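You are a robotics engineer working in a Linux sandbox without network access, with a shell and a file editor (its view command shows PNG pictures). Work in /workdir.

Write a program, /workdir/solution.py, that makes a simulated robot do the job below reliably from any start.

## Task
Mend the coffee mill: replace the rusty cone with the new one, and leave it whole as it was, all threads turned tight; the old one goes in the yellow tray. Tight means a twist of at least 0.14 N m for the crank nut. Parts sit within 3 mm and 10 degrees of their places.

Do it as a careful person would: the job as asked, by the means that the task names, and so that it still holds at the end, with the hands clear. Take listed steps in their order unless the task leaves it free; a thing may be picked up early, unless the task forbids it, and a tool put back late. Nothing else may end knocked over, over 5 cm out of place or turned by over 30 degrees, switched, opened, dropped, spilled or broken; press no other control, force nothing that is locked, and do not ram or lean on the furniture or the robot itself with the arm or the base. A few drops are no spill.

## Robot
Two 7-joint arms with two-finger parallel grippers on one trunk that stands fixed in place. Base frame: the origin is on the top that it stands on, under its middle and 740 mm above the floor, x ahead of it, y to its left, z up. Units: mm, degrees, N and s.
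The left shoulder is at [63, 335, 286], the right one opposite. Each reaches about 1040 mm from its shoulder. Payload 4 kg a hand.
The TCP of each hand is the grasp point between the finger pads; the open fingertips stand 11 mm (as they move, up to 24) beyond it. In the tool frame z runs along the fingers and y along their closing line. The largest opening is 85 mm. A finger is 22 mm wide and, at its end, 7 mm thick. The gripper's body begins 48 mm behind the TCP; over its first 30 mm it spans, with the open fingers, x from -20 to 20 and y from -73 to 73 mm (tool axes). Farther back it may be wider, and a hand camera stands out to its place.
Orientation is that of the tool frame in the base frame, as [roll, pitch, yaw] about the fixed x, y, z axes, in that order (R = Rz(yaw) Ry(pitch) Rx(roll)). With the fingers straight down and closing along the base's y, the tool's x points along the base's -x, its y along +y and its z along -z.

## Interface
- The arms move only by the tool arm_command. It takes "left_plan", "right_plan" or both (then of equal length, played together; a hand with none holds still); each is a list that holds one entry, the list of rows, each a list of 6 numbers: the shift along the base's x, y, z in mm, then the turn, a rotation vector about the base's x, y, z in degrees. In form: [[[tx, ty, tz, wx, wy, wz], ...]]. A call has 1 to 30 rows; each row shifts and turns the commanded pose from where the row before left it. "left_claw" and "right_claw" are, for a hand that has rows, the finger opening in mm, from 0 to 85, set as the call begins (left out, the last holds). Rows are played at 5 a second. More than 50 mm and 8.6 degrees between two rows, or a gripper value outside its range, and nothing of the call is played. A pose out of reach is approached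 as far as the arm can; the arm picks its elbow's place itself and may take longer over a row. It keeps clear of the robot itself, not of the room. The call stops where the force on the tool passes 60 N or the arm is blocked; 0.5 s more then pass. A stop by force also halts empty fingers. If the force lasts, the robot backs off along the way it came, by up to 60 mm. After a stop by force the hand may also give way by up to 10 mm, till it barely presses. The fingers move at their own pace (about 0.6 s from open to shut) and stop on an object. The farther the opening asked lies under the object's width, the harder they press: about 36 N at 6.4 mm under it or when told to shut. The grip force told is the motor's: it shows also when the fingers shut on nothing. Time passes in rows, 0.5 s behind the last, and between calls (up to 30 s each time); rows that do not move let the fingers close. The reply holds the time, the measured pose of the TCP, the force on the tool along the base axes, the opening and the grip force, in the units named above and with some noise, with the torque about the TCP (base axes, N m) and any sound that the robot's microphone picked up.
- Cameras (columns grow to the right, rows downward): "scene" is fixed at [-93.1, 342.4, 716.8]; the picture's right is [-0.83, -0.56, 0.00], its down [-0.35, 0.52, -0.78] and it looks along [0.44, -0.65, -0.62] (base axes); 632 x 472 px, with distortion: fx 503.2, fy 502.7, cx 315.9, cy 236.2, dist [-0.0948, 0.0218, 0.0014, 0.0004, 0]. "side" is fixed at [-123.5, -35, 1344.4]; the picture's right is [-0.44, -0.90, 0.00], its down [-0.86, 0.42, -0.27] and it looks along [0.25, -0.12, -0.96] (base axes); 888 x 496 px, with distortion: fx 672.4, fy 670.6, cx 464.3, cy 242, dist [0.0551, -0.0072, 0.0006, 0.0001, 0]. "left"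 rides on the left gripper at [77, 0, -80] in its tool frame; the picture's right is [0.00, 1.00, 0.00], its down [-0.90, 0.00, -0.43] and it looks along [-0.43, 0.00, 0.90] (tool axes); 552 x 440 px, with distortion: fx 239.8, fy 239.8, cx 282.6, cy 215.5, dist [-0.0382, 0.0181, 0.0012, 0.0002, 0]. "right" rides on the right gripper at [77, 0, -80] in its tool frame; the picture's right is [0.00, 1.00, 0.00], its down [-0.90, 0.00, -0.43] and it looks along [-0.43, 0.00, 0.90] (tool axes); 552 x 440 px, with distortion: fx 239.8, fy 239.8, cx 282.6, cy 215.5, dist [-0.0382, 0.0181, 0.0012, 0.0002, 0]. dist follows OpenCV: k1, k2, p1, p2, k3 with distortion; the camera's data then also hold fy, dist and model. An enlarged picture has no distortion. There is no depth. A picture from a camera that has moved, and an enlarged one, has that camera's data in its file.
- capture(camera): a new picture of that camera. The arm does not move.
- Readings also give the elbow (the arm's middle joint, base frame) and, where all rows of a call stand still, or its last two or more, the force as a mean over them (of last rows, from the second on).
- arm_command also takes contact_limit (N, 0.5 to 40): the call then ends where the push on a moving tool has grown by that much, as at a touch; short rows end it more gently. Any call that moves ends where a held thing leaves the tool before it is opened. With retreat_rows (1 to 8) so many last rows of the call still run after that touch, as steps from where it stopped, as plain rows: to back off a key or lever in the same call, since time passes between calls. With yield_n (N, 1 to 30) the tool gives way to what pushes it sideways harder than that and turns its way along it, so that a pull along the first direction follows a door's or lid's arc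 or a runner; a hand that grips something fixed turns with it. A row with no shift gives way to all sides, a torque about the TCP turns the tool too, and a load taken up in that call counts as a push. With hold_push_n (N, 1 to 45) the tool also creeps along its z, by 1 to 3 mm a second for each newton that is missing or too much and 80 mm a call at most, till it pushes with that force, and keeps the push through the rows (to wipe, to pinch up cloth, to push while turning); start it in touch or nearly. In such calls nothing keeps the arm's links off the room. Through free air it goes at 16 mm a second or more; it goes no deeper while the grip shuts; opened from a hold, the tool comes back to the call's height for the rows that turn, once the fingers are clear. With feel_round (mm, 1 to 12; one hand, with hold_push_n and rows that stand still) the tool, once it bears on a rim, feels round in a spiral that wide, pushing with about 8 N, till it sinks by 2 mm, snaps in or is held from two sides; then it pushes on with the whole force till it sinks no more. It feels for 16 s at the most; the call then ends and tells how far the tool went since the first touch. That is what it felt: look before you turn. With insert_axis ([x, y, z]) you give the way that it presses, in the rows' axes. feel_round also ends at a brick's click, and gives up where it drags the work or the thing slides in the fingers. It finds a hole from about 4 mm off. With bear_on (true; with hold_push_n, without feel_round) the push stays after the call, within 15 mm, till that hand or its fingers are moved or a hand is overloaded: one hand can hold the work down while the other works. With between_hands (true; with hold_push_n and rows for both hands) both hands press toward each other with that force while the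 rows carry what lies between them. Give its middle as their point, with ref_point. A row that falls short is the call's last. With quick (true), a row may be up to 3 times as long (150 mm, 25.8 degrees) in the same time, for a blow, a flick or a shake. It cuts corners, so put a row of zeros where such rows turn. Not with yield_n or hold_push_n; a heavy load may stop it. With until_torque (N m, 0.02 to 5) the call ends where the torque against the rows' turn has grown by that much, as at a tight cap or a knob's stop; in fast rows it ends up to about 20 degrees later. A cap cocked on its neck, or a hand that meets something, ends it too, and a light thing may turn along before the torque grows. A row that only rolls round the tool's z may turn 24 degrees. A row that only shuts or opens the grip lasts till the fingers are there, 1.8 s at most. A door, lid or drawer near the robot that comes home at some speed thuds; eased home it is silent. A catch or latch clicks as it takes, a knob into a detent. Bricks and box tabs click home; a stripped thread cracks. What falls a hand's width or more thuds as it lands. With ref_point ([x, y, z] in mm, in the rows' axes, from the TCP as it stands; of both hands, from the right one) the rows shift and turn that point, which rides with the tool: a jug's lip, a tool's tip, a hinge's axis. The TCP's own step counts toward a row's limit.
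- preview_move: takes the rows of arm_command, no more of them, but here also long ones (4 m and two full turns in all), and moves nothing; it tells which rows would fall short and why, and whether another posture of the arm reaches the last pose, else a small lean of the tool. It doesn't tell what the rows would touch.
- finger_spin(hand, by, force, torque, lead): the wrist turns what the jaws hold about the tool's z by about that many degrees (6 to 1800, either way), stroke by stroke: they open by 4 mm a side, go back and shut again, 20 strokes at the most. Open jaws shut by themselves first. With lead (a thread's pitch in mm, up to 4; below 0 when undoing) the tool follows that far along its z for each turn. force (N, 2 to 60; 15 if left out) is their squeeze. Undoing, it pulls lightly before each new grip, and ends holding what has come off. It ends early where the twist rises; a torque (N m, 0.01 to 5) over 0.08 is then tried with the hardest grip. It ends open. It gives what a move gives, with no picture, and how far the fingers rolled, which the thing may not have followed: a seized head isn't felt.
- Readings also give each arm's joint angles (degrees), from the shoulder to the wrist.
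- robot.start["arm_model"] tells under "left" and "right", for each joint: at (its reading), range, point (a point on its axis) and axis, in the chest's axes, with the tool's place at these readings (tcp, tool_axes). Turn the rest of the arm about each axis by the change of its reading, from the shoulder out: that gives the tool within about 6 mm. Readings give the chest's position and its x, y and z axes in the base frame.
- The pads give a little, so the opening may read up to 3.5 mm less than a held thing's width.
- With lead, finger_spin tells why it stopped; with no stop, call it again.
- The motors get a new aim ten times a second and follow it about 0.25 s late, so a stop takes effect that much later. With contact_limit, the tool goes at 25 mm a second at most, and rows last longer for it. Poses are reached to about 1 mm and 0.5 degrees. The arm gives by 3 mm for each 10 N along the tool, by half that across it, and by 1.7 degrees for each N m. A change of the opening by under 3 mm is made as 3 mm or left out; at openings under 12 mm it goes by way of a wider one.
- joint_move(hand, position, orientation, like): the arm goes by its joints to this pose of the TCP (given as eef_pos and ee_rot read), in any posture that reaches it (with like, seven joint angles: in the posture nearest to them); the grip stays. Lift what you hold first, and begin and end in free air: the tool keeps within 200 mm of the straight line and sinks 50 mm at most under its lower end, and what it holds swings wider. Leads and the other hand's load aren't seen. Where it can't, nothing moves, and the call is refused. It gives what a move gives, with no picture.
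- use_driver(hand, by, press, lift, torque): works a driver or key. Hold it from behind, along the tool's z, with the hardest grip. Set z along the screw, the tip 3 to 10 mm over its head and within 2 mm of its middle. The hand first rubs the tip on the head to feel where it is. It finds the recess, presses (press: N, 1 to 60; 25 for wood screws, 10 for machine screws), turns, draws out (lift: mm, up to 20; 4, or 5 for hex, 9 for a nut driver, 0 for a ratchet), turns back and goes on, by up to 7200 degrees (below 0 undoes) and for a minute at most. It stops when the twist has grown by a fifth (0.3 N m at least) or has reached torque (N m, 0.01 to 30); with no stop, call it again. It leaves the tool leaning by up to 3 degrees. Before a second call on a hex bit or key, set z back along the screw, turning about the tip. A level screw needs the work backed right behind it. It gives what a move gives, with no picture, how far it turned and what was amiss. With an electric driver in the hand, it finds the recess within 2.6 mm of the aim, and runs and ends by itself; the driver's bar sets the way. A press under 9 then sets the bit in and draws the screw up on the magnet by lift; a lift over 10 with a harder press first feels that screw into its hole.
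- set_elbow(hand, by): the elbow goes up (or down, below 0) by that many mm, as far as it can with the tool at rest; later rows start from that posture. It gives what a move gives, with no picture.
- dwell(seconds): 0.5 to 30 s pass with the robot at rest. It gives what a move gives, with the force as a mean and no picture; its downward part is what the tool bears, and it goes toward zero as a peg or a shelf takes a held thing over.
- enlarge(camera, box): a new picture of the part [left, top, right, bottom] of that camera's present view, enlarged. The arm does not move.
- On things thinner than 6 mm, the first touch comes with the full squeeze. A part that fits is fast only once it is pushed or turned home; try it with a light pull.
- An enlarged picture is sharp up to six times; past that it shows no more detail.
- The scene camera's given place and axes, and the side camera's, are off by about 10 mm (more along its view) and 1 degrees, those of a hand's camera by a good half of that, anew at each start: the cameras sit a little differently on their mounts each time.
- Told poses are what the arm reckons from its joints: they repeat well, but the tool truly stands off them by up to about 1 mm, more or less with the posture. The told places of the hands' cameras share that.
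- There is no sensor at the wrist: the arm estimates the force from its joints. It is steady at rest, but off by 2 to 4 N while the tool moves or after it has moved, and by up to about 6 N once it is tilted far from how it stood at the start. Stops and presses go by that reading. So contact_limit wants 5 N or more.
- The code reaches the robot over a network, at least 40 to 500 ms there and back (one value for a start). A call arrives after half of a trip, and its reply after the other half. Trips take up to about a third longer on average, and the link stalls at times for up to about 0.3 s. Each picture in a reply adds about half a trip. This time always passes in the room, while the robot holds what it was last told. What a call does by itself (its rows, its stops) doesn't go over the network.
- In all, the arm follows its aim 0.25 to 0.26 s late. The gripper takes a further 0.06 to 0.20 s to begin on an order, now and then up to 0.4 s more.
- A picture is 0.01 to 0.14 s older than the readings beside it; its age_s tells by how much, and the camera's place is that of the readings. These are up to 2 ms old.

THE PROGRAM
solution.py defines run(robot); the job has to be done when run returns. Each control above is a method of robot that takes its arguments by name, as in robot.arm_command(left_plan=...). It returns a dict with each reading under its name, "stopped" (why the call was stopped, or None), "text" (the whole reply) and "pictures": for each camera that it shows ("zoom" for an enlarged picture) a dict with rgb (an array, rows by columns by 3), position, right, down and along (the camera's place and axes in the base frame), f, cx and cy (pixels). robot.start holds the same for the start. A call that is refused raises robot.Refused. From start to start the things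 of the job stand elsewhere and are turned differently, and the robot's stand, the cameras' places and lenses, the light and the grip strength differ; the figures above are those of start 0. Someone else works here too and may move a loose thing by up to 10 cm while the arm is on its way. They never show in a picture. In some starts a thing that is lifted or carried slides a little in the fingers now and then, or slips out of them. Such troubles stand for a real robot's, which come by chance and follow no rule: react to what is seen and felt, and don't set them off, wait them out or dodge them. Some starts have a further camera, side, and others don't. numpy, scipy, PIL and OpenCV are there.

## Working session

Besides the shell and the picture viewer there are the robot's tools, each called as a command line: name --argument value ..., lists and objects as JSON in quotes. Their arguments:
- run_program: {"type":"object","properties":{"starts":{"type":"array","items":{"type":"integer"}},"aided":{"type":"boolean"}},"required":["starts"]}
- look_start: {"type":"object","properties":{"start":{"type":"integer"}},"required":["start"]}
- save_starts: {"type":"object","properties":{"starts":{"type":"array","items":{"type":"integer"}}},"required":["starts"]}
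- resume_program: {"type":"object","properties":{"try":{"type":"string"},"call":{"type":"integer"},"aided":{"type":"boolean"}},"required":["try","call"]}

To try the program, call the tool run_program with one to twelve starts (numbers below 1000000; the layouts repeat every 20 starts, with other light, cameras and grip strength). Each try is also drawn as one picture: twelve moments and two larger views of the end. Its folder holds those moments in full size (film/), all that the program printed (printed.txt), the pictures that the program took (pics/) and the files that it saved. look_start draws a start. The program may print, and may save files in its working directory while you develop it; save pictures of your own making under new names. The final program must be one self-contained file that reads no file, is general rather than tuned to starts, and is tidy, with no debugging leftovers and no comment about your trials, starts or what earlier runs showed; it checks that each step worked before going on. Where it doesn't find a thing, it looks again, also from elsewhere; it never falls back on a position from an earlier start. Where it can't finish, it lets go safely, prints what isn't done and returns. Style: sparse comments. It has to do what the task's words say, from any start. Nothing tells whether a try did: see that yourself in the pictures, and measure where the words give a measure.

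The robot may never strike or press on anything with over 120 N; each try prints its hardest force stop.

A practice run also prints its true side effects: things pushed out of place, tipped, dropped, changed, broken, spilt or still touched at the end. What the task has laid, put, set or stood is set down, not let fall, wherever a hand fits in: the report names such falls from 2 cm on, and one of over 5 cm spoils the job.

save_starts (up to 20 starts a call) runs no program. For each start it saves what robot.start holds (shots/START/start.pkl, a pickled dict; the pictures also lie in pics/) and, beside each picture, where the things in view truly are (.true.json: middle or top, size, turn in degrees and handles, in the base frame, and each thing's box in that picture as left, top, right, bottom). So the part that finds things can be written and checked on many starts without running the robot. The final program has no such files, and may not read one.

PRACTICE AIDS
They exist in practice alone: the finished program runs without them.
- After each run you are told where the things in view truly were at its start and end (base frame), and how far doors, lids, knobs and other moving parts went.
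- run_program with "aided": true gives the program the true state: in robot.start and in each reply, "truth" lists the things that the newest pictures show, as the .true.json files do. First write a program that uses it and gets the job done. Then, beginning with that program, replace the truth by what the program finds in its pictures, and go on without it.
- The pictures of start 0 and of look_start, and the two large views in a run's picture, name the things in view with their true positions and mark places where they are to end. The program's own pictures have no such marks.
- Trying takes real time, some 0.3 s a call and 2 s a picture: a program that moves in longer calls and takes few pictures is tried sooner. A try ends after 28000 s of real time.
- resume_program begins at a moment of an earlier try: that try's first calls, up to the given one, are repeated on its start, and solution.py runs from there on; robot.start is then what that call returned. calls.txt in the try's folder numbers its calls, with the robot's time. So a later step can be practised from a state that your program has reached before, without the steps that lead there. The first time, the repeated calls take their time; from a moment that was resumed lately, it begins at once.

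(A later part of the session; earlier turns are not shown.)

```bash
cd /workdir; ls; wc -l src/*.py hook.py; cat mk.sh; cat src/a_geom.py src/b_models.py
```

```text
dev.py
e1.py
e10.py
e2.py
e3.py
e4.py
e5.py
e6.py
e7.py
e8.py
e9.py
g1.py
g2.py
g3.py
g4.py
g5.py
geo.py
hook.py
lib0.py
mk.sh
pics
pk.py
runs
shots
showlog.py
solution.py
src
start0
t1.py
t2.py
t3.py
t4.py
t5.py
tools.py
view
  188 src/a_geom.py
  116 src/b_models.py
  249 src/c_vision.py
   72 src/d_room.py
  222 src/e_arm.py
  621 src/f_job.py
   60 hook.py
 1528 total
#!/bin/bash
cd /workdir; cat src/*.py > solution.py; [ "$1" = final ] || cat hook.py >> solution.py; python -c "import ast;ast.parse(open('solution.py').read())" && wc -l solution.py
"""Mend the coffee mill: take it apart, swap the cone, and build it up again.

Things are found by fitting edge models of them to the hand cameras' pictures.
A pose is a 4 x 4 matrix. The tool's yaw is the way that its camera side points.
"""
from functools import lru_cache

import cv2
import numpy as np
from scipy import ndimage
from scipy.spatial import ConvexHull
from scipy.spatial.transform import Rotation

X, Y, Z = np.eye(3)


# ---------------------------------------------------------------- geometry

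def wrap(angle, period=360.0):
    return (angle + period / 2) % period - period / 2


def unit(v):
    return v / np.maximum(np.linalg.norm(v, axis=-1, keepdims=True), 1e-9)


def turn(vector):
    return Rotation.from_rotvec(vector, degrees=True).as_matrix()


def rotvec(R):
    return Rotation.from_matrix(R[:3, :3]).as_rotvec(degrees=True)


def frame(position=(0, 0, 0), R=np.eye(3)):
    T = np.eye(4)
    T[:3, :3], T[:3, 3] = R, position
    return T


def inverse(T):
    return frame(-T[:3, :3].T @ T[:3, 3], T[:3, :3].T)


def apply(T, points):
    return np.asarray(points, float) @ T[:3, :3].T + T[:3, 3]


def shifted(T, by):
    return frame(T[:3, 3] + by, T[:3, :3])


def standing(x=0.0, y=0.0, z=0.0, yaw=0.0):
    return frame((x, y, z), turn(Z * yaw))


def grid(*axes):
    return np.stack(np.meshgrid(*axes, indexing="ij"), -1).reshape(-1, len(axes)).astype(float)


def span(reach, step):
    return np.arange(-np.ceil(reach / step), np.ceil(reach / step) + 0.5) * step


def bearing(v):
    return float(np.degrees(np.arctan2(v[1], v[0])))


def heading(angle):
    return turn(Z * angle)[:, 0]


def between(a, b):
    """The least turn from direction a to direction b, as a rotation vector."""
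    axis = np.cross(a, b)
    return unit(axis) * np.degrees(np.arctan2(np.linalg.norm(axis), np.dot(a, b)))


def lean(T):
    return float(np.degrees(np.arccos(np.clip(T[2, 2], -1, 1))))


def apart(A, B):
    return float(np.linalg.norm(A[:3, 3] - B[:3, 3]))


def ring(radius, z, x=0.0, y=0.0, n=32):
    a = np.arange(n) * 2 * np.pi / n
    return np.c_[x + radius * np.cos(a), y + radius * np.sin(a), np.full(n, float(z))]


def square(half_x, half_y, z, x=0.0, y=0.0):
    return np.array([[x + i * half_x, y + j * half_y, z] for i, j in ((1, 1), (-1, 1), (-1, -1), (1, -1))], float)


def block(half_x, half_y, z0, z1, x=0.0, y=0.0):
    return np.vstack([square(half_x, half_y, z0, x, y), square(half_x, half_y, z1, x, y)])


def lathe(profile, x=0.0, y=0.0, n=32):
    return np.vstack([ring(r, z, x, y, n) for r, z in profile])


class Shape:
    """Convex solids (smooth ones show only their outline) and closed marks on upper or lower faces."""

    def __init__(self, solids=(), smooth=(), marks=(), under=(), blind=()):
        self.pieces = solids, smooth, marks, under, blind
        corners, edges, self.planes, self.boxes = [], [], [], []
        count = 0
        for points, kind in [(p, 2) for p in solids] + [(p, 1) for p in smooth] + [(p, 0) for p in blind]:
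            hull = ConvexHull(points)
            self.planes.append(np.unique(hull.equations.round(4), axis=0))
            self.boxes.append((hull.min_bound, hull.max_bound))
            for i, (simplex, others) in enumerate(zip(hull.simplices, hull.neighbors)):
                for k, j in enumerate(others):
                    m, n = hull.equations[i, :3], hull.equations[j, :3]
                    if kind and j > i and m @ n < 0.99999:
                        edges.append([*(np.delete(simplex, k) + count), *m, *n, kind == 2 and m @ n < 0.8])
            corners.append(points)
            count += len(points)
        self.bulk = np.vstack(corners) if corners else np.zeros((0, 3))
        for points, normal in [(p, Z) for p in marks] + [(p, -Z) for p in under]:
            n = len(points)
            edges += [[count + i, count + (i + 1) % n, *normal, *normal, True] for i in range(n)]
            corners.append(points)
            count += n
        edges = np.array(edges, float).reshape(-1, 9)
        self.corners = np.vstack(corners)
        self.ends = edges[:, :2].astype(int)
        self.normals = edges[:, 2:5], edges[:, 5:8]
        self.sharp = edges[:, 8] > 0
        low, high = self.corners.min(0), self.corners.max(0)
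        self.middle, self.radius = (low + high) / 2, np.linalg.norm(high - low) / 2

    def outline(self, eye, step):
        """Points, about `step` mm apart, of the edges that face the eye, with the edges' directions."""
        a, b = self.corners[self.ends[:, 0]], self.corners[self.ends[:, 1]]
        one, two = (((eye - a) * n).sum(1) > 0 for n in self.normals)
        shown = np.flatnonzero((one != two) | (self.sharp & one & two))
        length = np.linalg.norm(b[shown] - a[shown], axis=1)
        end = np.cumsum(length)
        at = np.arange(step / 2, end[-1] if len(end) else 0, step)
        i = np.searchsorted(end, at)
        edge, part = shown[i], 1 - (end[i] - at) / length[i]
        along = b[edge] - a[edge]
        return a[edge] + part[:, None] * along, unit(along), edge, part

    def hides(self, points, eye, margin=-0.2):
        hidden = np.zeros(len(points), bool)
        for planes in self.planes:
            depth = points @ planes[:, :3].T + planes[:, 3] - margin
            slope = (eye - points) @ planes[:, :3].T
            t = -depth / np.where(np.abs(slope) < 1e-9, 1e-9, slope)
            enter = np.where(slope < 0, t, 0).max(1, initial=0)
            leave = np.where(slope >= 0, t, 1).min(1, initial=1)
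            hidden |= enter < leave
        return hidden

    def holds(self, points, margin=0.0):
        inside = np.zeros(len(points), bool)
        for planes, (low, high) in zip(self.planes, self.boxes):
            near = np.flatnonzero(((points > low - margin) & (points < high + margin)).all(1))
            inside[near] |= (points[near] @ planes[:, :3].T + planes[:, 3] < margin).all(1)
        return inside


def pieces(shape, T=np.eye(4)):
    solids, smooth, _, _, blind = shape.pieces
    return [apply(T, points) for points in [*solids, *smooth, *blind]]


def speckle(solids, step):
    """Points about `step` mm apart that stand for these convex solids."""
    points = []
    for corners in solids:
        for a, b, c in corners[ConvexHull(corners).simplices]:
            n = int(max(np.linalg.norm(b - a), np.linalg.norm(c - a), np.linalg.norm(c - b)) / step) + 1
            parts = grid(np.arange(n + 1), np.arange(n + 1)) / n
            points.append(a + parts[parts.sum(1) < 1.001] @ [b - a, c - a])
    points = np.vstack(points)
    points = points[np.argsort(-np.linalg.norm(points - points.mean(0), axis=1))]
    return points[np.unique((points / step).round(), axis=0, return_index=True)[1]]


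def joined(*items):
    """One shape from upright (shape, pose) pairs."""
    return Shape(*([apply(T, piece) for shape, T in items for piece in shape.pieces[kind]] for kind in range(5)))


# ---------------------------------------------------------------- the things, in mm

def lobed(outer, inner, z, lobes):
    points = ring(1, z, n=8 * lobes)
    points[:, :2] *= (inner + (outer - inner) * np.cos(np.arange(8 * lobes) * np.pi / 8) ** 2)[:, None]
    return points


def rounded(half_x, half_y, radius, z):
    return np.vstack([ring(radius, z, x, y, 16)[np.arange(4 * k, 4 * k + 5) % 16]
                      for k, (x, y, _) in enumerate(square(half_x - radius, half_y - radius, 0))])


SIDES = (1, -1)
RIM, SHAFT_TOP, PIN_X, KNOB_X, TRAY_FLOOR = 84.0, 125.0, 58.4, 76.3, 4.0
NUT_TIGHT, NUT_LOOSE, PITCH = 114.3, 121.0, 1.0

MILL = Shape(
    [block(65, 65, 0, 6.5), block(57.3, 57.3, 43, 50.5)]
    + [block(7.6, 8.7, 76.5, RIM, k * 58.7) for k in SIDES]
    + [lathe([(3, RIM), (3, 93.3), (2.3, 94.5)], k * PIN_X, n=16) for k in SIDES],
    marks=[ring(51.4, RIM, n=64), ring(47.4, RIM, n=64)],
    blind=[block(52, 52, 6.5, 43)]
    + [np.array([heading(a + b) * r + Z * z for b in (0, 22.5) for r, z in ((19.2, 50), (22, 50), (48.4, 83.5), (51, 83.5))])
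       for a in np.arange(16) * 22.5])
SHAFT = Shape([lathe([(4, 50), (4, 102.2)], n=16), block(2.95, 2.95, 102.2, 112.7),
               lathe([(3, 112.7), (3, 123.5), (2, SHAFT_TOP)], n=16)])
CONE = Shape(
    [lathe([(8.9, 14.5), (8.9, 33)])],
    marks=[ring(4.55, 33), lobed(18, 15.7, 1.4, 9)], under=[ring(4.55, 0), lobed(18, 15.7, 0, 9)],
    blind=[lathe([(15.2, 0.3), (8.6, 14.5)])])
BAR = Shape(
    [block(67, 9, 0, 6.2), lathe([(8.9, 6.2), (8.9, 17.8)])] + [block(18.4, 6.9, 6.2, 11.6, k * 29.4) for k in SIDES],
    marks=[ring(4.75, 17.8)] + [ring(3.6, 6.2, k * PIN_X) for k in SIDES],
    under=[ring(4.75, 0)] + [ring(3.6, 0, k * PIN_X) for k in SIDES])
CRANK = Shape(
    [block(9, 9, 0, 12), block(38.2, 5.9, 4, 10, 46.5)],
    smooth=[lathe([(5.5, 19), (11.6, 27), (12.4, 31), (12.2, 35), (11, 38), (7, 39.8)], KNOB_X, n=24),
            lathe([(4.8, 10), (4.8, 19)], KNOB_X, n=16)],
    marks=[square(4.1, 4.1, 12)], under=[square(4.1, 4.1, 0)])
NUT = Shape(
    [lathe([(13, 4.8), (13, 15.8)])],
    smooth=[lathe([(8.9, 15.8), (7.4, 18), (5.2, 19.8), (2, 20.9)], n=24), lathe([(7, 0), (7, 4.8)], n=24)],
    marks=[ring(9, 15.9)], under=[ring(3.2, 0)])
TRAY = Shape([np.vstack([rounded(49.8, 42.4, 8, z) for z in (0, 22)])], marks=[rounded(47.3, 39.9, 6, 22)])
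TRAY_WALLS = Shape(blind=[block(48, 41, 0, 2)] + [block(1.3, 42, 0, 22, k * 48.5) for k in SIDES]
                   + [block(49, 1.3, 0, 22, 0, k * 41.1) for k in SIDES])


class Thing:
    """A loose thing. `colour` bounds the layers of a View at the points `tinted`, against the table's."""

    def __init__(self, name, shape, period, tinted, colour, body=None):
        self.name, self.shape, self.body, self.period = name, shape, body or shape, period
        self.round = period < 180
        self.tinted, self.colour = tinted, np.array(colour, float).T
        self.pose = None

    def alike(self, A, B, shift=10, angle=25):
        """Whether two poses are nearly the same, for all that the thing's shape can tell."""
        spin = 0 if self.round else wrap(bearing((inverse(A) @ B)[:, 0]), self.period)
        return (np.linalg.norm(apply(A, self.shape.middle) - apply(B, self.shape.middle)) < shift
                and lean(inverse(A) @ B) < angle and abs(spin) < angle)


class Part(Thing):
    """A part of the mill. The pads take it, `width` apart, at the height `grip` on its axis."""

    def __init__(self, name, shape, period, tinted, colour, seat, grip, width):
        super().__init__(name, shape, period, tinted, colour)
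        self.seat, self.grip, self.width = seat, grip, width
        self.opening = round(width + 15)
        self.points = speckle(pieces(shape), 7)


def yaws(thing, step):
    return np.linspace(0, thing.period, int(np.ceil(thing.period / step)), endpoint=False) if thing.period else [0.0]


CAMERA = frame((77, 0, -80), turn(-Y * 25.5) @ turn(Z * 90))


def fingertip(opening):
    """How far the fingers reach beyond the TCP."""
    return np.sqrt(57.15 ** 2 - (opening / 2 - 7) ** 2) - 34


def pads(opening):
    tip, face = fingertip(opening), 0.5085 * opening
    rubber = [(11.1, tip - 36.3)] + [(6.9 + 4.2 * np.cos(a), tip - 4.2 + 4.2 * np.sin(a)) for a in np.arange(4) * np.pi / 6]
    return Shape([block(11.1, 2.6, tip - 37, tip - 2.6, 0, k * (face + 4.1)) for k in SIDES],
                 smooth=[np.array([(j * x, k * (face + y), z) for x, z in rubber for j in SIDES for y in (0, 1.5)])
                         for k in SIDES],
                 blind=[block(13, 8, tip - 67, tip - 37.5, 0, k * (face + 12)) for k in SIDES])


@lru_cache(maxsize=None)
def gripper(opening):
    """The room that the fingers and the palm take up, in the tool's frame."""
    tip, face = fingertip(opening), opening / 2
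    links = [(11.3, [(face, tip), (face + 7.3, tip), (face + 13.5, tip - 9), (face + 15, tip - 37), (face, tip - 37)]),
             (14, [(face + 2, tip - 38), (face + 14, tip - 33), (face + 32, tip - 52), (face + 24, tip - 64)]),
             (20, [(face + 1, tip - 40), (face + 13, tip - 38), (face + 15, tip - 48), (21, -90), (6, -84)]),
             (15, [(face + 18, tip - 52), (face + 32, tip - 46), (63 + 0.15 * opening, -72), (45, -92)])]
    return Shape(blind=[np.array([(j * x, k * y, z) for y, z in side for j in SIDES]) for x, side in links for k in SIDES]
                 + [block(24, 20, -79, -48), lathe([(34, -56), (39, -79)], n=12)])


@lru_cache(maxsize=None)
def hand_points(opening):
    """Points of the whole hand, with its camera, for keeping it clear of things."""
    fingers = pieces(gripper(opening))
    rest = [lathe([(45, -80), (45, -230)], n=10), block(26, 46, -112, -68, 70)]
    return np.vstack([speckle([fingers[0], fingers[1]], 6), speckle(fingers[2:] + rest, 20)])
```

```bash
cd /workdir; cat src/c_vision.py src/d_room.py
```

```text
# ---------------------------------------------------------------- fitting shapes to pictures

class View:
    """An undistorted picture, the pose of its camera, and what is known to stand in the way."""

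    def __init__(self, picture, pose, screens=(), white=0.0):
        self.rgb = np.ascontiguousarray(picture["rgb"])
        self.pose, self.screens, self.white = pose, list(screens), white
        self.f, self.centre = picture["f"], np.array([picture["cx"], picture["cy"]])
        self.size = np.array(self.rgb.shape[1::-1])
        r, g, b = np.moveaxis(np.log(cv2.GaussianBlur(self.rgb.astype(np.float32), (0, 0), 0.8) + 12), 2, 0)
        self.layers = np.dstack([(r + g + b) / 3, 0.8 * (r - g), 0.6 * (g - b)])
        steps = np.linalg.norm(self.layers[:, 2:] - self.layers[:, :-2], axis=2) / 2
        self.faint = 0.008 + 3 * float(np.median(steps))
        self.fields = {}

    @property
    def eye(self):
        return self.pose[:3, 3]

    def project(self, points):
        local = (points - self.eye) @ self.pose[:3, :3]
        return local[..., :2] / np.maximum(local[..., 2:], 1.0) * self.f + self.centre

    def covers(self, pixels, border=2):
        return ((pixels >= border) & (pixels <= self.size - 1 - border)).all(-1)

    def ray(self, pixels):
        flat = (np.asarray(pixels, float) - self.centre) / self.f
        return np.concatenate([flat, np.ones_like(flat[..., :1])], -1) @ self.pose[:3, :3].T

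    def on_level(self, pixels, z):
        ray = self.ray(pixels)
        return self.eye + ray * ((z - self.eye[2]) / np.minimum(ray[..., 2:], -1e-3))

    def scale(self, point):
        """Pixels for each mm at that point."""
        return self.f / max((point - self.eye) @ self.pose[:3, 2], 20.0)

    def pick(self, image, points):
        """The image's values at these points, and zero outside it."""
        pixels = self.project(points).round().astype(int)
        inside = pixels.clip(0, self.size - 1)
        return image[inside[..., 1], inside[..., 0]] * self.covers(pixels, 0)

    def coloured(self, thing):
        return cv2.inRange(self.layers, *(thing.colour + self.white)) > 0

    def stencil(self, pieces, grow=0):
        """The pixels that these convex sets of points cover."""
        image = np.zeros(self.rgb.shape[:2], np.uint8)
        for points in pieces:
            cv2.fillConvexPoly(image, cv2.convexHull(self.project(points).clip(-2e4, 2e4).round().astype(np.int32)), 1)
        return cv2.dilate(image, np.ones((2 * grow + 1,) * 2, np.uint8)) > 0

    def screened(self, points, screens=(), margin=0.6):
        hidden = np.zeros(len(points), bool)
        for shape, T in [*self.screens, *screens]:
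            back = inverse(T)
            hidden |= shape.hides(apply(back, points), apply(back, self.eye), margin)
        return hidden

    def edges(self, shape, T, screens=(), spacing=5.0, border=3):
        """Edge points of the shape that this view should show: place, direction, pixel, normal."""
        eye, middle = apply(inverse(T), self.eye), apply(T, shape.middle)
        if not self.covers(self.project(middle), border - 1.5 * shape.radius * self.scale(middle)):
            return np.zeros((0, 3)), np.zeros((0, 2)), np.zeros((0, 2))
        step = max(spacing / self.scale(middle), 0.3)
        local, along, edge, part = shape.outline(eye, step)
        points = apply(T, local)
        pixels = self.project(points)
        keep = np.flatnonzero(self.covers(pixels, border))
        keep = keep[~shape.hides(local[keep], eye)]
        keep = keep[~self.screened(points[keep], screens)]
        run = self.project(apply(T, local[keep] + 0.1 * along[keep])) - pixels[keep]
        return local[keep], pixels[keep], unit(run)[:, ::-1] * [1, -1]

    def field(self, blur):
        """The picture's edges as vectors at twice their angle, spread over `blur` pixels."""
        if 0 not in self.fields:
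            gx, gy = (cv2.Sobel(self.layers, cv2.CV_32F, i, 1 - i) / 8 for i in (1, 0))
            doubled = np.dstack([(gx * gx - gy * gy).sum(2), 2 * (gx * gy).sum(2)])
            power = np.linalg.norm(doubled, axis=2)
            angle = np.arctan2(doubled[..., 1], doubled[..., 0]) / 2
            v, u = np.indices(power.shape, dtype=np.float32)
            ahead, behind = (cv2.remap(power, u + k * np.cos(angle), v + k * np.sin(angle), cv2.INTER_LINEAR)
                             for k in SIDES)
            self.fields[0] = doubled * (((power >= ahead) & (power >= behind)) / (power + self.faint ** 2))[..., None]
        blur = 1.4 ** round(np.log(max(blur, 1.0)) / np.log(1.4))
        if blur not in self.fields:
            soft = cv2.GaussianBlur(self.fields[0], (0, 0), blur) * 2.5 * blur
            soft[[0, -1]], soft[:, [0, -1]] = 0, 0
            self.fields[blur] = soft / np.maximum(np.linalg.norm(soft, axis=2, keepdims=True), 1)
        return self.fields[blur]

    def profiles(self, pixels, normals, offsets):
        """Contrast across each edge point, at evenly spaced offsets along its normal."""
        gap = offsets[1] - offsets[0]
        reach = np.r_[offsets[0] - gap, offsets, offsets[-1] + gap]
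        total = 0
        for side in (-1.5, 0, 1.5):
            start = pixels + side * normals[:, ::-1] * [1, -1]
            at = (start[:, None] + reach[:, None] * normals[:, None]).astype(np.float32)
            total = total + cv2.remap(self.layers, at, None, cv2.INTER_LINEAR, borderMode=cv2.BORDER_REPLICATE)
        return np.linalg.norm(total[:, 2:] - total[:, :-2], axis=2) / (6 * gap)

    def peaks(self, pixels, normals, reach):
        """Where edges cross each normal, and how clear (0 to 1) each is."""
        offsets = np.arange(-np.ceil(reach) - 1, np.ceil(reach) + 1.5)
        contrast = self.profiles(pixels, normals, offsets)
        before, here, after = contrast[:, :-2], contrast[:, 1:-1], contrast[:, 2:]
        fine = 0.5 * (before - after) / np.minimum(before - 2 * here + after, -1e-9)
        clear = here ** 2 / (here ** 2 + self.faint ** 2) * (0.6 + 0.4 * here / (here + 0.1))
        return offsets[1:-1] + fine.clip(-0.5, 0.5), clear * ((here >= before) & (here > after))


def nudge(T, step, pivot):
    """T after a shift and a turn about the pivot, both in the axes of the frame `pivot`."""
    return pivot @ frame(step[:3], turn(step[3:])) @ inverse(pivot) @ T


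def slopes(view, points, normals, pivot):
    """How far each edge point moves along its normal for each of nudge's six numbers."""
    R = view.pose[:3, :3]
    local = (points - view.eye) @ R
    depth = local[:, 2:]
    push = np.c_[normals, -(normals * local[:, :2]).sum(1, keepdims=True) / depth] * view.f / depth
    push = push @ R.T @ pivot[:3, :3]
    return np.c_[push, np.cross(apply(inverse(pivot), points), push) * np.pi / 180]


def attraction(at, clear, offset, width):
    """The mean place of the edges near each offset, and how much to trust it."""
    pull = clear * np.exp(-0.5 * ((at - offset[:, None]) / width) ** 2)
    total = pull.sum(1)
    return (pull * at).sum(1) / (total + 1e-9), total / (total + 0.25)


def agreement(views, shape, T, screens=(), slack=0.35):
    """The share of the shape's edges that the pictures bear out, and their length in mm."""
    hits, length = [np.zeros(0)], 0.0
    for view in views:
        local, pixels, normals = view.edges(shape, T, screens)
        if len(local):
            scale = view.scale(apply(T, shape.middle))
            width = max(0.9, slack * scale)
            at, clear = view.peaks(pixels, normals, 2 * width)
            hits.append((clear * np.exp(-0.5 * (at / width) ** 2)).max(1))
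            length = max(length, len(local) * max(5.0 / scale, 0.3))
    hits = np.concatenate(hits)
    return (float(hits.sum() / (len(hits) + 3)), length)


def scan(view, shape, T, shifts, blur, screens=()):
    """How well the shape's edges meet the picture's when T is moved by each shift; `blur` is in mm."""
    scale = view.scale(apply(T, shape.middle))
    local, _, normals = view.edges(shape, T, screens, spacing=max(2.0, blur * scale), border=-60)
    doubled = np.c_[normals[:, 0] ** 2 - normals[:, 1] ** 2, 2 * normals[:, 0] * normals[:, 1]]
    pixels = view.project(apply(T, local) + shifts[:, None]).round().clip(0, view.size - 1).astype(int)
    whole = len(shape.outline(apply(inverse(T), view.eye), max(2.0 / scale, blur))[0])
    found = view.field(blur * scale)[pixels[..., 1], pixels[..., 0]]
    return np.einsum("nmk,mk->n", found, doubled) / max(len(local), 0.4 * whole)


def adjust(sights, T, spread, reach, axes=np.eye(3), pivot=(0, 0, 0), mount_spread=(0,) * 6):
    """Refine T, and the camera's place on its mount, from (view, shape, screens, fixed pose or None) sights."""
    spread = np.maximum(np.r_[spread, mount_spread].astype(float), 1e-4)
    moved, mount = np.zeros(12), np.eye(4)
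    for stage_reach in (reach, min(reach / 2.5, 1.5), 0.5):
        found = []
        for view, shape, screens, fixed in sights:
            pose = T if fixed is None else fixed
            local, pixels, normals = view.edges(shape, pose, screens)
            if len(local):
                wide = np.clip(stage_reach * view.scale(apply(pose, shape.middle)), 2.0, 45.0)
                found.append((view, fixed, local, pixels, normals, wide, *view.peaks(pixels, normals, 1.6 * wide)))
        for narrow in (0.7, 0.7, 0.55, 0.45, 0.35, 0.3, 0.25, 0.25):
            about = frame(apply(T, pivot), axes[:3, :3])
            stiffness, force = np.diag(spread ** -2), -moved * spread ** -2
            for view, fixed, local, pixels, normals, wide, at, clear in found:
                points = apply(T if fixed is None else fixed, local)
                offset = ((view.project(points) - pixels) * normals).sum(1)
                width = max(wide * narrow, 0.8)
                goal, trust = attraction(at, clear, offset, width)
                J = np.c_[slopes(view, points, normals, about) * (fixed is None),
                          -slopes(view, points, normals, view.pose)]
                weight = 0.15 * trust / width ** 2
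                stiffness += (J.T * weight) @ J
                force += J.T @ (weight * (goal - offset))
            step = np.linalg.solve(stiffness, force)
            T, moved = nudge(T, step[:6], about), moved + step
            if any(mount_spread):
                change = frame(step[6:9], turn(step[9:]))
                mount = mount @ change
                for view in {sight[0] for sight in sights}:
                    view.pose = view.pose @ change
    return T, mount


def fit(views, shape, T, spread, reach=3.0, screens=(), axes=np.eye(3), pivot=(0, 0, 0)):
    """Refine T. `spread` is how far each of its six numbers is expected to be off, in `axes`."""
    return adjust([(view, shape, screens, None) for view in views], T, spread, reach, axes, pivot)[0]


def stitch(tiles, whole, zoom=2):
    """One sharp picture from enlarged parts of a view, each brought to the exposure of the whole."""
    size = tuple(zoom * np.array(whole["rgb"].shape[1::-1]))
    f, cx, cy = zoom * whole["f"], zoom * whole["cx"], zoom * whole["cy"]
    rgb = None
    for tile in [whole, *tiles]:
        k = f / tile["f"]
        warp = np.array([[k, 0, cx - k * tile["cx"]], [0, k, cy - k * tile["cy"]]])
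        laid = cv2.warpAffine(np.dstack([tile["rgb"], np.ones_like(tile["rgb"][..., 0])]).astype(np.float32), warp, size)
        if rgb is None:
            rgb = laid[..., :3]
        inside = laid[..., 3] > 0.99
        rgb[inside] = laid[inside, :3] * np.median((rgb[inside] + 1) / (laid[inside, :3] + 1))
    return {"rgb": rgb.clip(0, 255).astype(np.uint8), "f": f, "cx": cx, "cy": cy}


def colour_share(view, thing, T, screens=()):
    points = apply(T, thing.tinted)
    shown = view.covers(view.project(points)) & ~view.screened(points, screens)
    return (view.pick(view.coloured(thing), points[shown]).sum() + 0.5) / (shown.sum() + 1)


def spot(view, thing, cells, rests, blur, bare, screens=(), count=4):
    """The likeliest poses of a thing that rests, in one of the given ways, on one of the cells amid bare table."""
    mask = view.coloured(thing)
    middles = cells + Z * thing.shape.middle[2]
    away = view.pick(cv2.distanceTransform(np.uint8(~mask), cv2.DIST_L2, 3) + 1e-3, middles)
    cells, found = cells[(away > 0) & (away < 1.5 * thing.shape.radius * view.scale(middles.mean(0)))], []
    for rest in rests:
        kept = cells[view.pick(mask, apply(rest, thing.tinted) + cells[:, None]).mean(1) > 0.45]
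        patches = np.floor(kept[:, :2] / 70) @ [1000, 1]
        for patch in np.unique(patches):
            places = kept[patches == patch]
            middle = places.mean(0)
            score = scan(view, thing.shape, shifted(rest, middle), places - middle, blur, screens)
            T = shifted(rest, places[score.argmax()])
            around = ring(1.3 * thing.shape.radius + 8, 0, *apply(T, thing.shape.middle)[:2])
            found.append((score.max() * (0.5 + min(view.pick(bare, around).mean(), 0.5)), T))
    best = []
    for _, T in sorted(found, key=lambda item: -item[0]):
        if len(best) < count and not any(thing.alike(T, other) for other in best):
            best.append(T)
    return best


# ---------------------------------------------------------------- free space

def table_colour(view):
    plain = cv2.blur(np.linalg.norm(view.layers - cv2.blur(view.layers, (7, 7)), axis=2), (7, 7)) < view.faint / 2
    points = grid(np.arange(120, 420, 5), np.arange(-250, 250, 5), [0])
    u, v = view.project(points[view.pick(plain, points)]).round().astype(int).T
    return np.median(view.layers[v, u], 0)


def bare_table(view, hidden):
    """The pixels that show nothing but the table top."""
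    zoom = max(view.f / 240, 1.0)
    soft = cv2.GaussianBlur(view.layers, (0, 0), 0.8 * zoom) - view.white
    gx, gy = (cv2.Sobel(soft, cv2.CV_32F, i, 1 - i) * zoom / 8 for i in (1, 0))
    plain = (np.sqrt((gx * gx + gy * gy).sum(2)) < 0.03) & (np.hypot(soft[..., 1], soft[..., 2]) < 0.045)
    plain &= (np.abs(soft[..., 0]) < 0.9) & ~hidden
    labels, _ = ndimage.label(ndimage.binary_opening(plain, iterations=round(2 * zoom)))
    areas = np.bincount(labels.ravel())
    areas[0] = 0
    return (areas > 0.25 * areas.max())[labels]


class Room:
    """For each cell of the table, a height above which the pictures have shown it to be free."""
    STEP, LEVELS, UNSEEN = 6.0, (0, 15, 30, 50, 75, 100, 140, 200), 290.0
    CORNER, CELLS = np.array([-240.0, -780.0]), (190, 260)

    def __init__(self):
        self.cells = grid(*(c + self.STEP * np.arange(n) for c, n in zip(self.CORNER, self.CELLS)), [0])
        self.height = np.full(self.CELLS, self.UNSEEN)
        self.update()

    def update(self):
        self.tall, self.wide = (ndimage.grey_dilation(self.height, size=size) for size in (2, 7))

    def carve(self, view, free):
        for z in self.LEVELS:
            seen = view.pick(free, self.cells + Z * z).reshape(self.CELLS)
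            self.height[seen] = np.minimum(self.height[seen], z)
        self.update()

    def block(self, centre, radius, height):
        inside = np.linalg.norm(self.cells[:, :2] - centre[:2], axis=1).reshape(self.CELLS) < radius
        self.height[inside] = np.maximum(self.height[inside], height)
        self.update()

    def index(self, points):
        cell = ((points[..., :2] - self.CORNER) / self.STEP).round().astype(int).clip(0, np.subtract(self.CELLS, 1))
        return cell[..., 0], cell[..., 1]

    def gaps(self, known):
        """How far each cell lies from anything but bare table."""
        taken = np.uint8(self.height > 0)
        for points in known:
            cv2.fillConvexPoly(taken, cv2.convexHull(np.int32(np.c_[self.index(points)[::-1]])), 1)
        return ndimage.distance_transform_edt(taken == 0) * self.STEP

    def crowding(self, poses, points, known):
        """For each pose, how many of the points would touch something, and how many would come near."""
        world = (points @ poses[:, :3, :3].transpose(0, 2, 1) + poses[:, None, :3, 3]).reshape(-1, 3)
        cell = self.index(world)
        touch = world[:, 2] < self.tall[cell] - 0.5
        near = (world[:, 2] < self.wide[cell] + 10) & (self.wide[cell] > 0)
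        for shape, T in known:
            close = np.flatnonzero(np.linalg.norm(world - apply(T, shape.middle), axis=1) < shape.radius + 12)
            local = apply(inverse(T), world[close])
            around = shape.holds(local, 10)
            near[close[around]] = True
            touch[close[around]] |= shape.holds(local[around], 1.5)
        return touch.reshape(len(poses), -1).sum(1), near.reshape(len(poses), -1).sum(1)
```

```bash
cd /workdir; cat src/e_arm.py hook.py
```

```text
# ---------------------------------------------------------------- the arms

WRIST, UPPER_ARM, FOREARM = 309.5, 420.8, 314.4


class Hindered(Exception):
    """A step did not go as planned, and may be tried again."""


class Dropped(Hindered):
    """The part has left the fingers."""


class Unfinished(Exception):
    """The job cannot go on."""


def tool(position, yaw, tilt=0.0):
    """Fingers down, the camera towards `yaw`; a positive tilt points the fingers to the camera's side."""
    return frame(position, turn(Z * yaw) @ np.diag([1.0, -1.0, -1.0]) @ turn(Y * tilt))


def backed(T, by):
    return T @ frame((0, 0, -by))


def eased(n):
    return (1 - np.cos(np.arange(1, n + 1) * np.pi / n)) / 2


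def straight(A, B, pace=45.0):
    twist = rotvec(B @ inverse(A))
    n = int(np.ceil(1.58 * max(apart(A, B) / pace, np.linalg.norm(twist) / 8.4, 0.1)))
    return [frame(A[:3, 3] + t * (B[:3, 3] - A[:3, 3]), turn(t * twist) @ A[:3, :3]) for t in eased(n)]


def rows_of(poses):
    return [np.r_[B[:3, 3] - A[:3, 3], rotvec(B @ inverse(A))].tolist() for A, B in zip(poses, poses[1:])]


class Arm:
    def __init__(self, robot, readings, name):
        self.robot, self.readings, self.name = robot, readings, name
        joints = robot.start["arm_model"][name]["point"]
        self.shoulder = np.add(readings["chest position"], (*joints[0][:2], joints[1][2]))
        self.side = np.sign(self.shoulder[1])
        self.lens = robot.start["pictures"][name]
        self.mount, self.white, self.pad_sights = CAMERA, 0.0, []
        self.aim = self.pose
        self.part = self.held = None

    def read(self, what):
        return np.array(self.readings[f"{self.name}_{what}"], float)

    @property
    def pose(self):
        return frame(self.read("eef_pos"), Rotation.from_euler("xyz", self.read("ee_rot"), degrees=True).as_matrix())

    @property
    def opening(self):
        return float(self.read("grip_width"))

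    def call(self, control, **arguments):
        reply = getattr(self.robot, control)(**arguments)
        self.readings.update({key: value for key, value in reply.items() if key != "pictures"})
        if "hand" in arguments:
            self.aim = self.pose
        return reply

    # moving

    def play(self, poses, claw=None, **options):
        """Follow the poses, one to a row. Tells why the arm stopped short, if it did."""
        if claw is not None:
            options[f"{self.name}_claw"] = float(claw)
        for i in range(0, len(poses), 30):
            chunk = poses[i:i + 30]
            reply = self.call("arm_command", **{f"{self.name}_plan": [rows_of([self.aim, *chunk])]}, **options)
            stop = reply["stopped"] or ("out of reach" if "out of reach" in reply["text"] else None)
            self.aim = self.pose if stop or "hold_push_n" in options else chunk[-1]
            if self.part and (self.opening < self.part.width - 6 or "left the tool" in (stop or "")):
                self.part.pose = self.pose @ self.held
                name, self.part = self.part.name, None
                raise Dropped(f"the {name} slipped out of the fingers")
            if stop:
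                return stop
        return None

    def follow(self, poses, claw=None, **options):
        stop = self.play(poses, claw, **options)
        if stop:
            raise Hindered(f"the {self.name} arm stopped: {stop}")

    def line(self, goal, pace=45.0, claw=None):
        self.follow(straight(self.aim, goal, pace), claw)

    def settle(self, goal, within=0.4):
        self.line(goal)
        for _ in range(3):
            if apart(self.pose, goal) < within and np.linalg.norm(rotvec(goal @ inverse(self.pose))) < 0.4:
                break
            self.aim = self.pose
            self.line(goal)

    def feel(self, goal, limit, **options):
        """Go slowly towards the goal. Tells whether something was in the way."""
        n = int(apart(self.aim, goal) / 4) + 1
        step = (goal[:3, 3] - self.aim[:3, 3]) / n
        poses = [frame(self.aim[:3, 3] + i * step, goal[:3, :3]) for i in range(1, n + 1)]
        return self.play(poses, contact_limit=limit, **options) is not None

    def grip(self, opening):
        self.play([self.aim], opening)

    def release(self, opening):
        self.part = None
        self.grip(opening)

    def polar(self, T):
        """A pose as the wrist's distance and bearing, the TCP's height, and the tool's lean and roll."""
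        wrist = apply(T, (0, 0, -WRIST)) - self.shoulder
        R = turn(-Z * bearing(wrist)) @ T[:3, :3]
        tip = between(-Z, R[:, 2])
        return np.array([np.hypot(*wrist[:2]), bearing(wrist), T[2, 3], *tip[:2], bearing((turn(-tip) @ R)[:, 0])])

    def from_polar(self, out, azimuth, z, tip_x, tip_y, roll):
        R = turn(Z * azimuth) @ turn((tip_x, tip_y, 0)) @ tool((0, 0, 0), roll)[:3, :3]
        return frame((*(self.shoulder + out * heading(azimuth) + WRIST * R[:, 2])[:2], z), R)

    def swing(self, A, B):
        """A way round the arm's own base, on which the wrist keeps clear of the end of its roll."""
        a, b = self.polar(A), self.polar(B)
        if abs(a[5]) > 130 and a[5] * self.read("joint angles")[6] * self.side > 0:
            a[5] -= 360 * np.sign(a[5])
        n = 1
        while True:
            poses = [self.from_polar(*(a + t * (b - a))) for t in eased(n)]
            rows = np.array(rows_of([A, *poses]))
            excess = max(np.linalg.norm(rows[:, :3], axis=1).max() / 48, np.linalg.norm(rows[:, 3:], axis=1).max() / 8.4)
            if excess <= 1:
                return poses
            n = int(n * excess) + 1

    def reaches(self, poses):
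        marks = [self.aim, *poses[::-1][::len(poses) // 25 + 1][::-1]]
        return "every row is in reach" in self.robot.preview_move(**{f"{self.name}_plan": [rows_of(marks)]})["text"]

    def raise_elbow(self):
        wrist, elbow = apply(self.pose, (0, 0, -WRIST)) - self.shoulder, self.read("elbow") - self.shoulder
        if abs(elbow @ heading(bearing(wrist) + 90)) > 120:
            self.call("set_elbow", hand=self.name, by=200)

    def strain(self, poses):
        """How hard each pose is for the arm: 0 in the middle of its range, 1 at its ends."""
        def angle(a, b):
            return np.degrees(np.arccos(np.clip((unit(a) * unit(b)).sum(-1), -1, 1)))

        along = poses[:, :3, 2]
        wrist = poses[:, :3, 3] - WRIST * along - self.shoulder
        out, far = np.linalg.norm(wrist[:, :2], axis=1), np.linalg.norm(wrist, axis=1)
        pitch = np.arctan2(wrist[:, 2], out) - np.arccos(np.clip(
            (far ** 2 + FOREARM ** 2 - UPPER_ARM ** 2) / (2 * far * FOREARM), -1, 1))
        outward = unit(wrist * [1, 1, 0])
        forearm = outward * np.cos(pitch)[:, None] + Z * np.sin(pitch)[:, None]
        hinge, bend = np.cross(forearm, along), angle(forearm, along)
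        return np.max([(far - 480) / 235, (440 - far) / 175, (340 - out) / 130, (bend - 70) / 42, (60 - bend) / 45,
                       angle(hinge, np.cross(Z, outward)) / 70, angle(hinge, -poses[:, :3, 1]) / 122], 0)

    def links(self):
        joints = [self.shoulder * [1, 1, 0], self.shoulder, self.read("elbow"), apply(self.pose, (0, 0, -WRIST)),
                  apply(self.pose, (0, 0, -60))]
        ball = lathe([(38, -45), (60, 0), (38, 45)], n=8)
        return [np.vstack([ball + a, ball + b]) for a, b in zip(joints, joints[1:])]

    # looking

    def enlarge(self, box):
        return self.robot.enlarge(camera=self.name, box=[int(round(b)) for b in box])["pictures"]["zoom"]

    def closeup(self, points, margin):
        """An enlarged picture of these points of the tool's frame, with a margin in mm."""
        local = apply(inverse(self.mount), points)
        depth = np.maximum(local[:, 2:], 20)
        pixels = local[:, :2] / depth * self.lens["f"] + [self.lens["cx"], self.lens["cy"]]
        size = np.array(self.lens["rgb"].shape[1::-1])
        low, high = pixels.min(0).clip(0, size), pixels.max(0).clip(0, size)
        half = np.clip((((high - low) / 2 + margin * self.lens["f"] / depth.mean()) / size).max(), 1 / 11, 0.5) * size
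        middle = ((low + high) / 2).clip(half, size - half)
        return self.enlarge([*(middle - half), *(middle + half)])

    def view(self, picture):
        return View(picture, self.pose @ self.mount, [(gripper(round(self.opening)), self.pose)], self.white)

    def see(self, points, margin=8.0):
        return self.view(self.closeup(apply(inverse(self.pose), points), margin))

    def see_all(self, sharp=False):
        height, width = self.lens["rgb"].shape[:2]
        picture = self.enlarge([0, 0, width, height])
        if sharp:
            corners = grid([0, width / 2], [0, 0.4 * height])
            picture = stitch([self.enlarge([u, v, u + width / 2, v + height / 2]) for u, v in corners], picture)
        return self.view(picture)

    def calibrate(self):
        """Find the camera's place on the hand from the look of the finger pads."""
        self.grip(85)
        shape = pads(self.opening)
        self.mount = CAMERA
        view = View(self.closeup(np.vstack(shape.pieces[0]), 14), CAMERA)
        shifts = grid(span(13, 1.5), span(13, 1.5), span(24, 3))
        self.mount = CAMERA @ frame(shifts[scan(view, shape, np.eye(4), -shifts @ CAMERA[:3, :3].T, 1.2).argmax()])
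        sights = [(View(self.closeup(plate, 7), self.mount), shape, (), np.eye(4)) for plate in shape.pieces[0]]
        self.grip(30)
        shape = pads(self.opening)
        sights.append((View(self.closeup(np.vstack(shape.pieces[0]), 7), self.mount), shape, (), np.eye(4)))
        self.grip(85)
        self.mount = self.mount @ adjust(sights, np.eye(4), (0,) * 6, 2.5, mount_spread=(3, 3, 5, 0.5, 0.5, 0.5))[1]
        self.pad_sights = sights
        return np.mean([agreement([view], shape, np.eye(4))[0] for view, shape, _, _ in sights]) > 0.42


# ---- dev hooks
import pickle as _pk, time as _tm, traceback as _tb
_REC=[]; _TR={}; _J=[None]; _LOG=open('trace.txt','w'); _N=[0]; _print=print
_NAMES={'mill':'coffee mill','tray':'scrap','crank':'mill crank'}
def _t(): return _J[0].arms[0].readings['time'] if _J[0] else 0
def _log(*a): _print(f'#{_N[0]} t={_t():.0f}',*a,file=_LOG,flush=True)
def print(*a): _print(f'#{_N[0]} t={_t():.0f}',*a); _log('>>',*a)
def _ps(T): return 'None' if T is None else f"({T[0,3]:.1f},{T[1,3]:.1f},{T[2,3]:.1f} y{bearing(T[:,0]):.1f} l{lean(T):.1f})"
def _tru(th):
    t=_TR.get(_NAMES.get(th.name,th.name)); return '' if not t else f"TRUE {t.get('centre',t.get('top'))} y{t['yaw']} t{t.get('tilt')}"
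class _R:
    def __init__(s,r): s.r=r; s.start=r.start; s.Refused=r.Refused
    def __getattr__(s,n):
        def f(**k):
            r=getattr(s.r,n)(**k); _N[0]+=1
            for t in r.get('truth') or []: _TR[t['name']]=t
            ex=[l for l in r['text'].split('\n') if not l.startswith(('left_','right_','time','chest','right joints','left joints'))]
            if n=='preview_move':
                if 'every row is in reach' not in r['text']: _log('  preview',r['text'][:300])
            elif n!='enlarge':
                h=k.get('hand') or ('left' if 'left_plan' in k else 'right')
                _log('  ',n,h,{a:(len(b[0]) if 'plan' in a else b) for a,b in k.items() if a!='hand'},r[h+'_eef_pos'],r[h+'_ee_rot'],'F',r[h+'_wrist_force'],'M',r[h+'_moment'][2],'w',r[h+'_grip_width'],'el',r[h+'_elbow'],'q7',r[h+'_joint angles'][6],r['stopped'] or '',[l[:200] for l in ex if 'heard' in l or 'reach' in l or n=='finger_spin'])
            return r
        return f
def _keep(tag,view,items):
    _REC.append(dict(tag=f'{_N[0]} {tag}',jpg=cv2.imencode('.png',view.rgb)[1],f=view.f,cx=view.centre[0],cy=view.centre[1],pose=view.pose,white=view.white,tool=view.screens[0][1] if view.screens else None,w=_W[0],items=items,
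        world={t.name:t.pose for t in _J[0].things},truth=dict(_TR),mounted=[p.name for p in _J[0].mounted]))
_V=[None]; _W=[0]
def _wrap(cls,name,after):
    old=getattr(cls,name)
    def f(self,*a,**k):
        pre=a[0].held if name=='check_hold' else None
        r=old(self,*a,**k); after(self,r,pre,*a,**k); return r
    setattr(cls,name,f)
def _view(s,r,_,p): _V[0]=r; _W[0]=s.opening
_wrap(Arm,'view',_view)
_wrap(Arm,'see_all',lambda s,r,_,**k:_keep('all',r,[]))
def _ex(s,r,_,arm,th,T,*a,**k):
    _log('examine',th.name,f'q={r[0]:.2f}',f'col={colour_share(_V[0],th,r[1],s.screens(th,r[1])):.2f}',_ps(r[1]),'from',_ps(T),_tru(th)); _keep(f'{th.name} {r[0]:.2f}',_V[0],[(th.name,r[1])])
_wrap(Job,'examine',_ex)
def _ch(s,r,pre,arm):
    d=arm.held@inverse(pre); g=(0,0,arm.part.grip)
    _log('hold',arm.part.name,f'q={r:.2f} shift',(apply(arm.held,g)-apply(pre,g)).round(2),'turn',rotvec(d).round(1),_ps(arm.pose@arm.held),_tru(arm.part)); _keep(f'hold {r:.2f}',_V[0],[(arm.part.name,arm.pose@arm.held)])
_wrap(Job,'check_hold',_ch)
_wrap(Job,'plan',lambda s,r,_,p,w:_log('plan',p.name,w,r[0].name,'tilt',round(180-lean(r[1])),r[2],_ps(r[3])))
def _nut(s,r,_): _log('nut',round(r,2),_tru(s.nut)); _keep(f'nut {r:.2f}',_V[0],[('crank nut',s.nut.pose)])
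_wrap(Job,'reach_for_nut',_nut)
def _cal(s,r,_): D=inverse(CAMERA)@s.mount; _log('cal',s.name,r,D[:3,3].round(2),rotvec(D).round(2),[round(agreement([v],sh,np.eye(4))[0],2) for v,sh,_,_ in s.pad_sights])
_wrap(Arm,'calibrate',_cal)
_wrap(Job,'study_mill',lambda s,r,_:(_cal(s.arm,0,0),_log('mill',_ps(s.mill.pose),'crank',_ps(s.crank.seat))))
_wrap(Job,'__init__',lambda s,r,_,robot:_J.__setitem__(0,s))
_run=run
def run(robot):
    t0=_tm.time(); c0=_tm.process_time()
    try: _run(_R(robot))
    except Exception: _print(_tb.format_exc()[-1500:])
    finally:
        _pk.dump(dict(rec=_REC,height=_J[0].room.height),open('rec.pkl','wb')); _print('real',round(_tm.time()-t0),'cpu',round(_tm.process_time()-c0))
```

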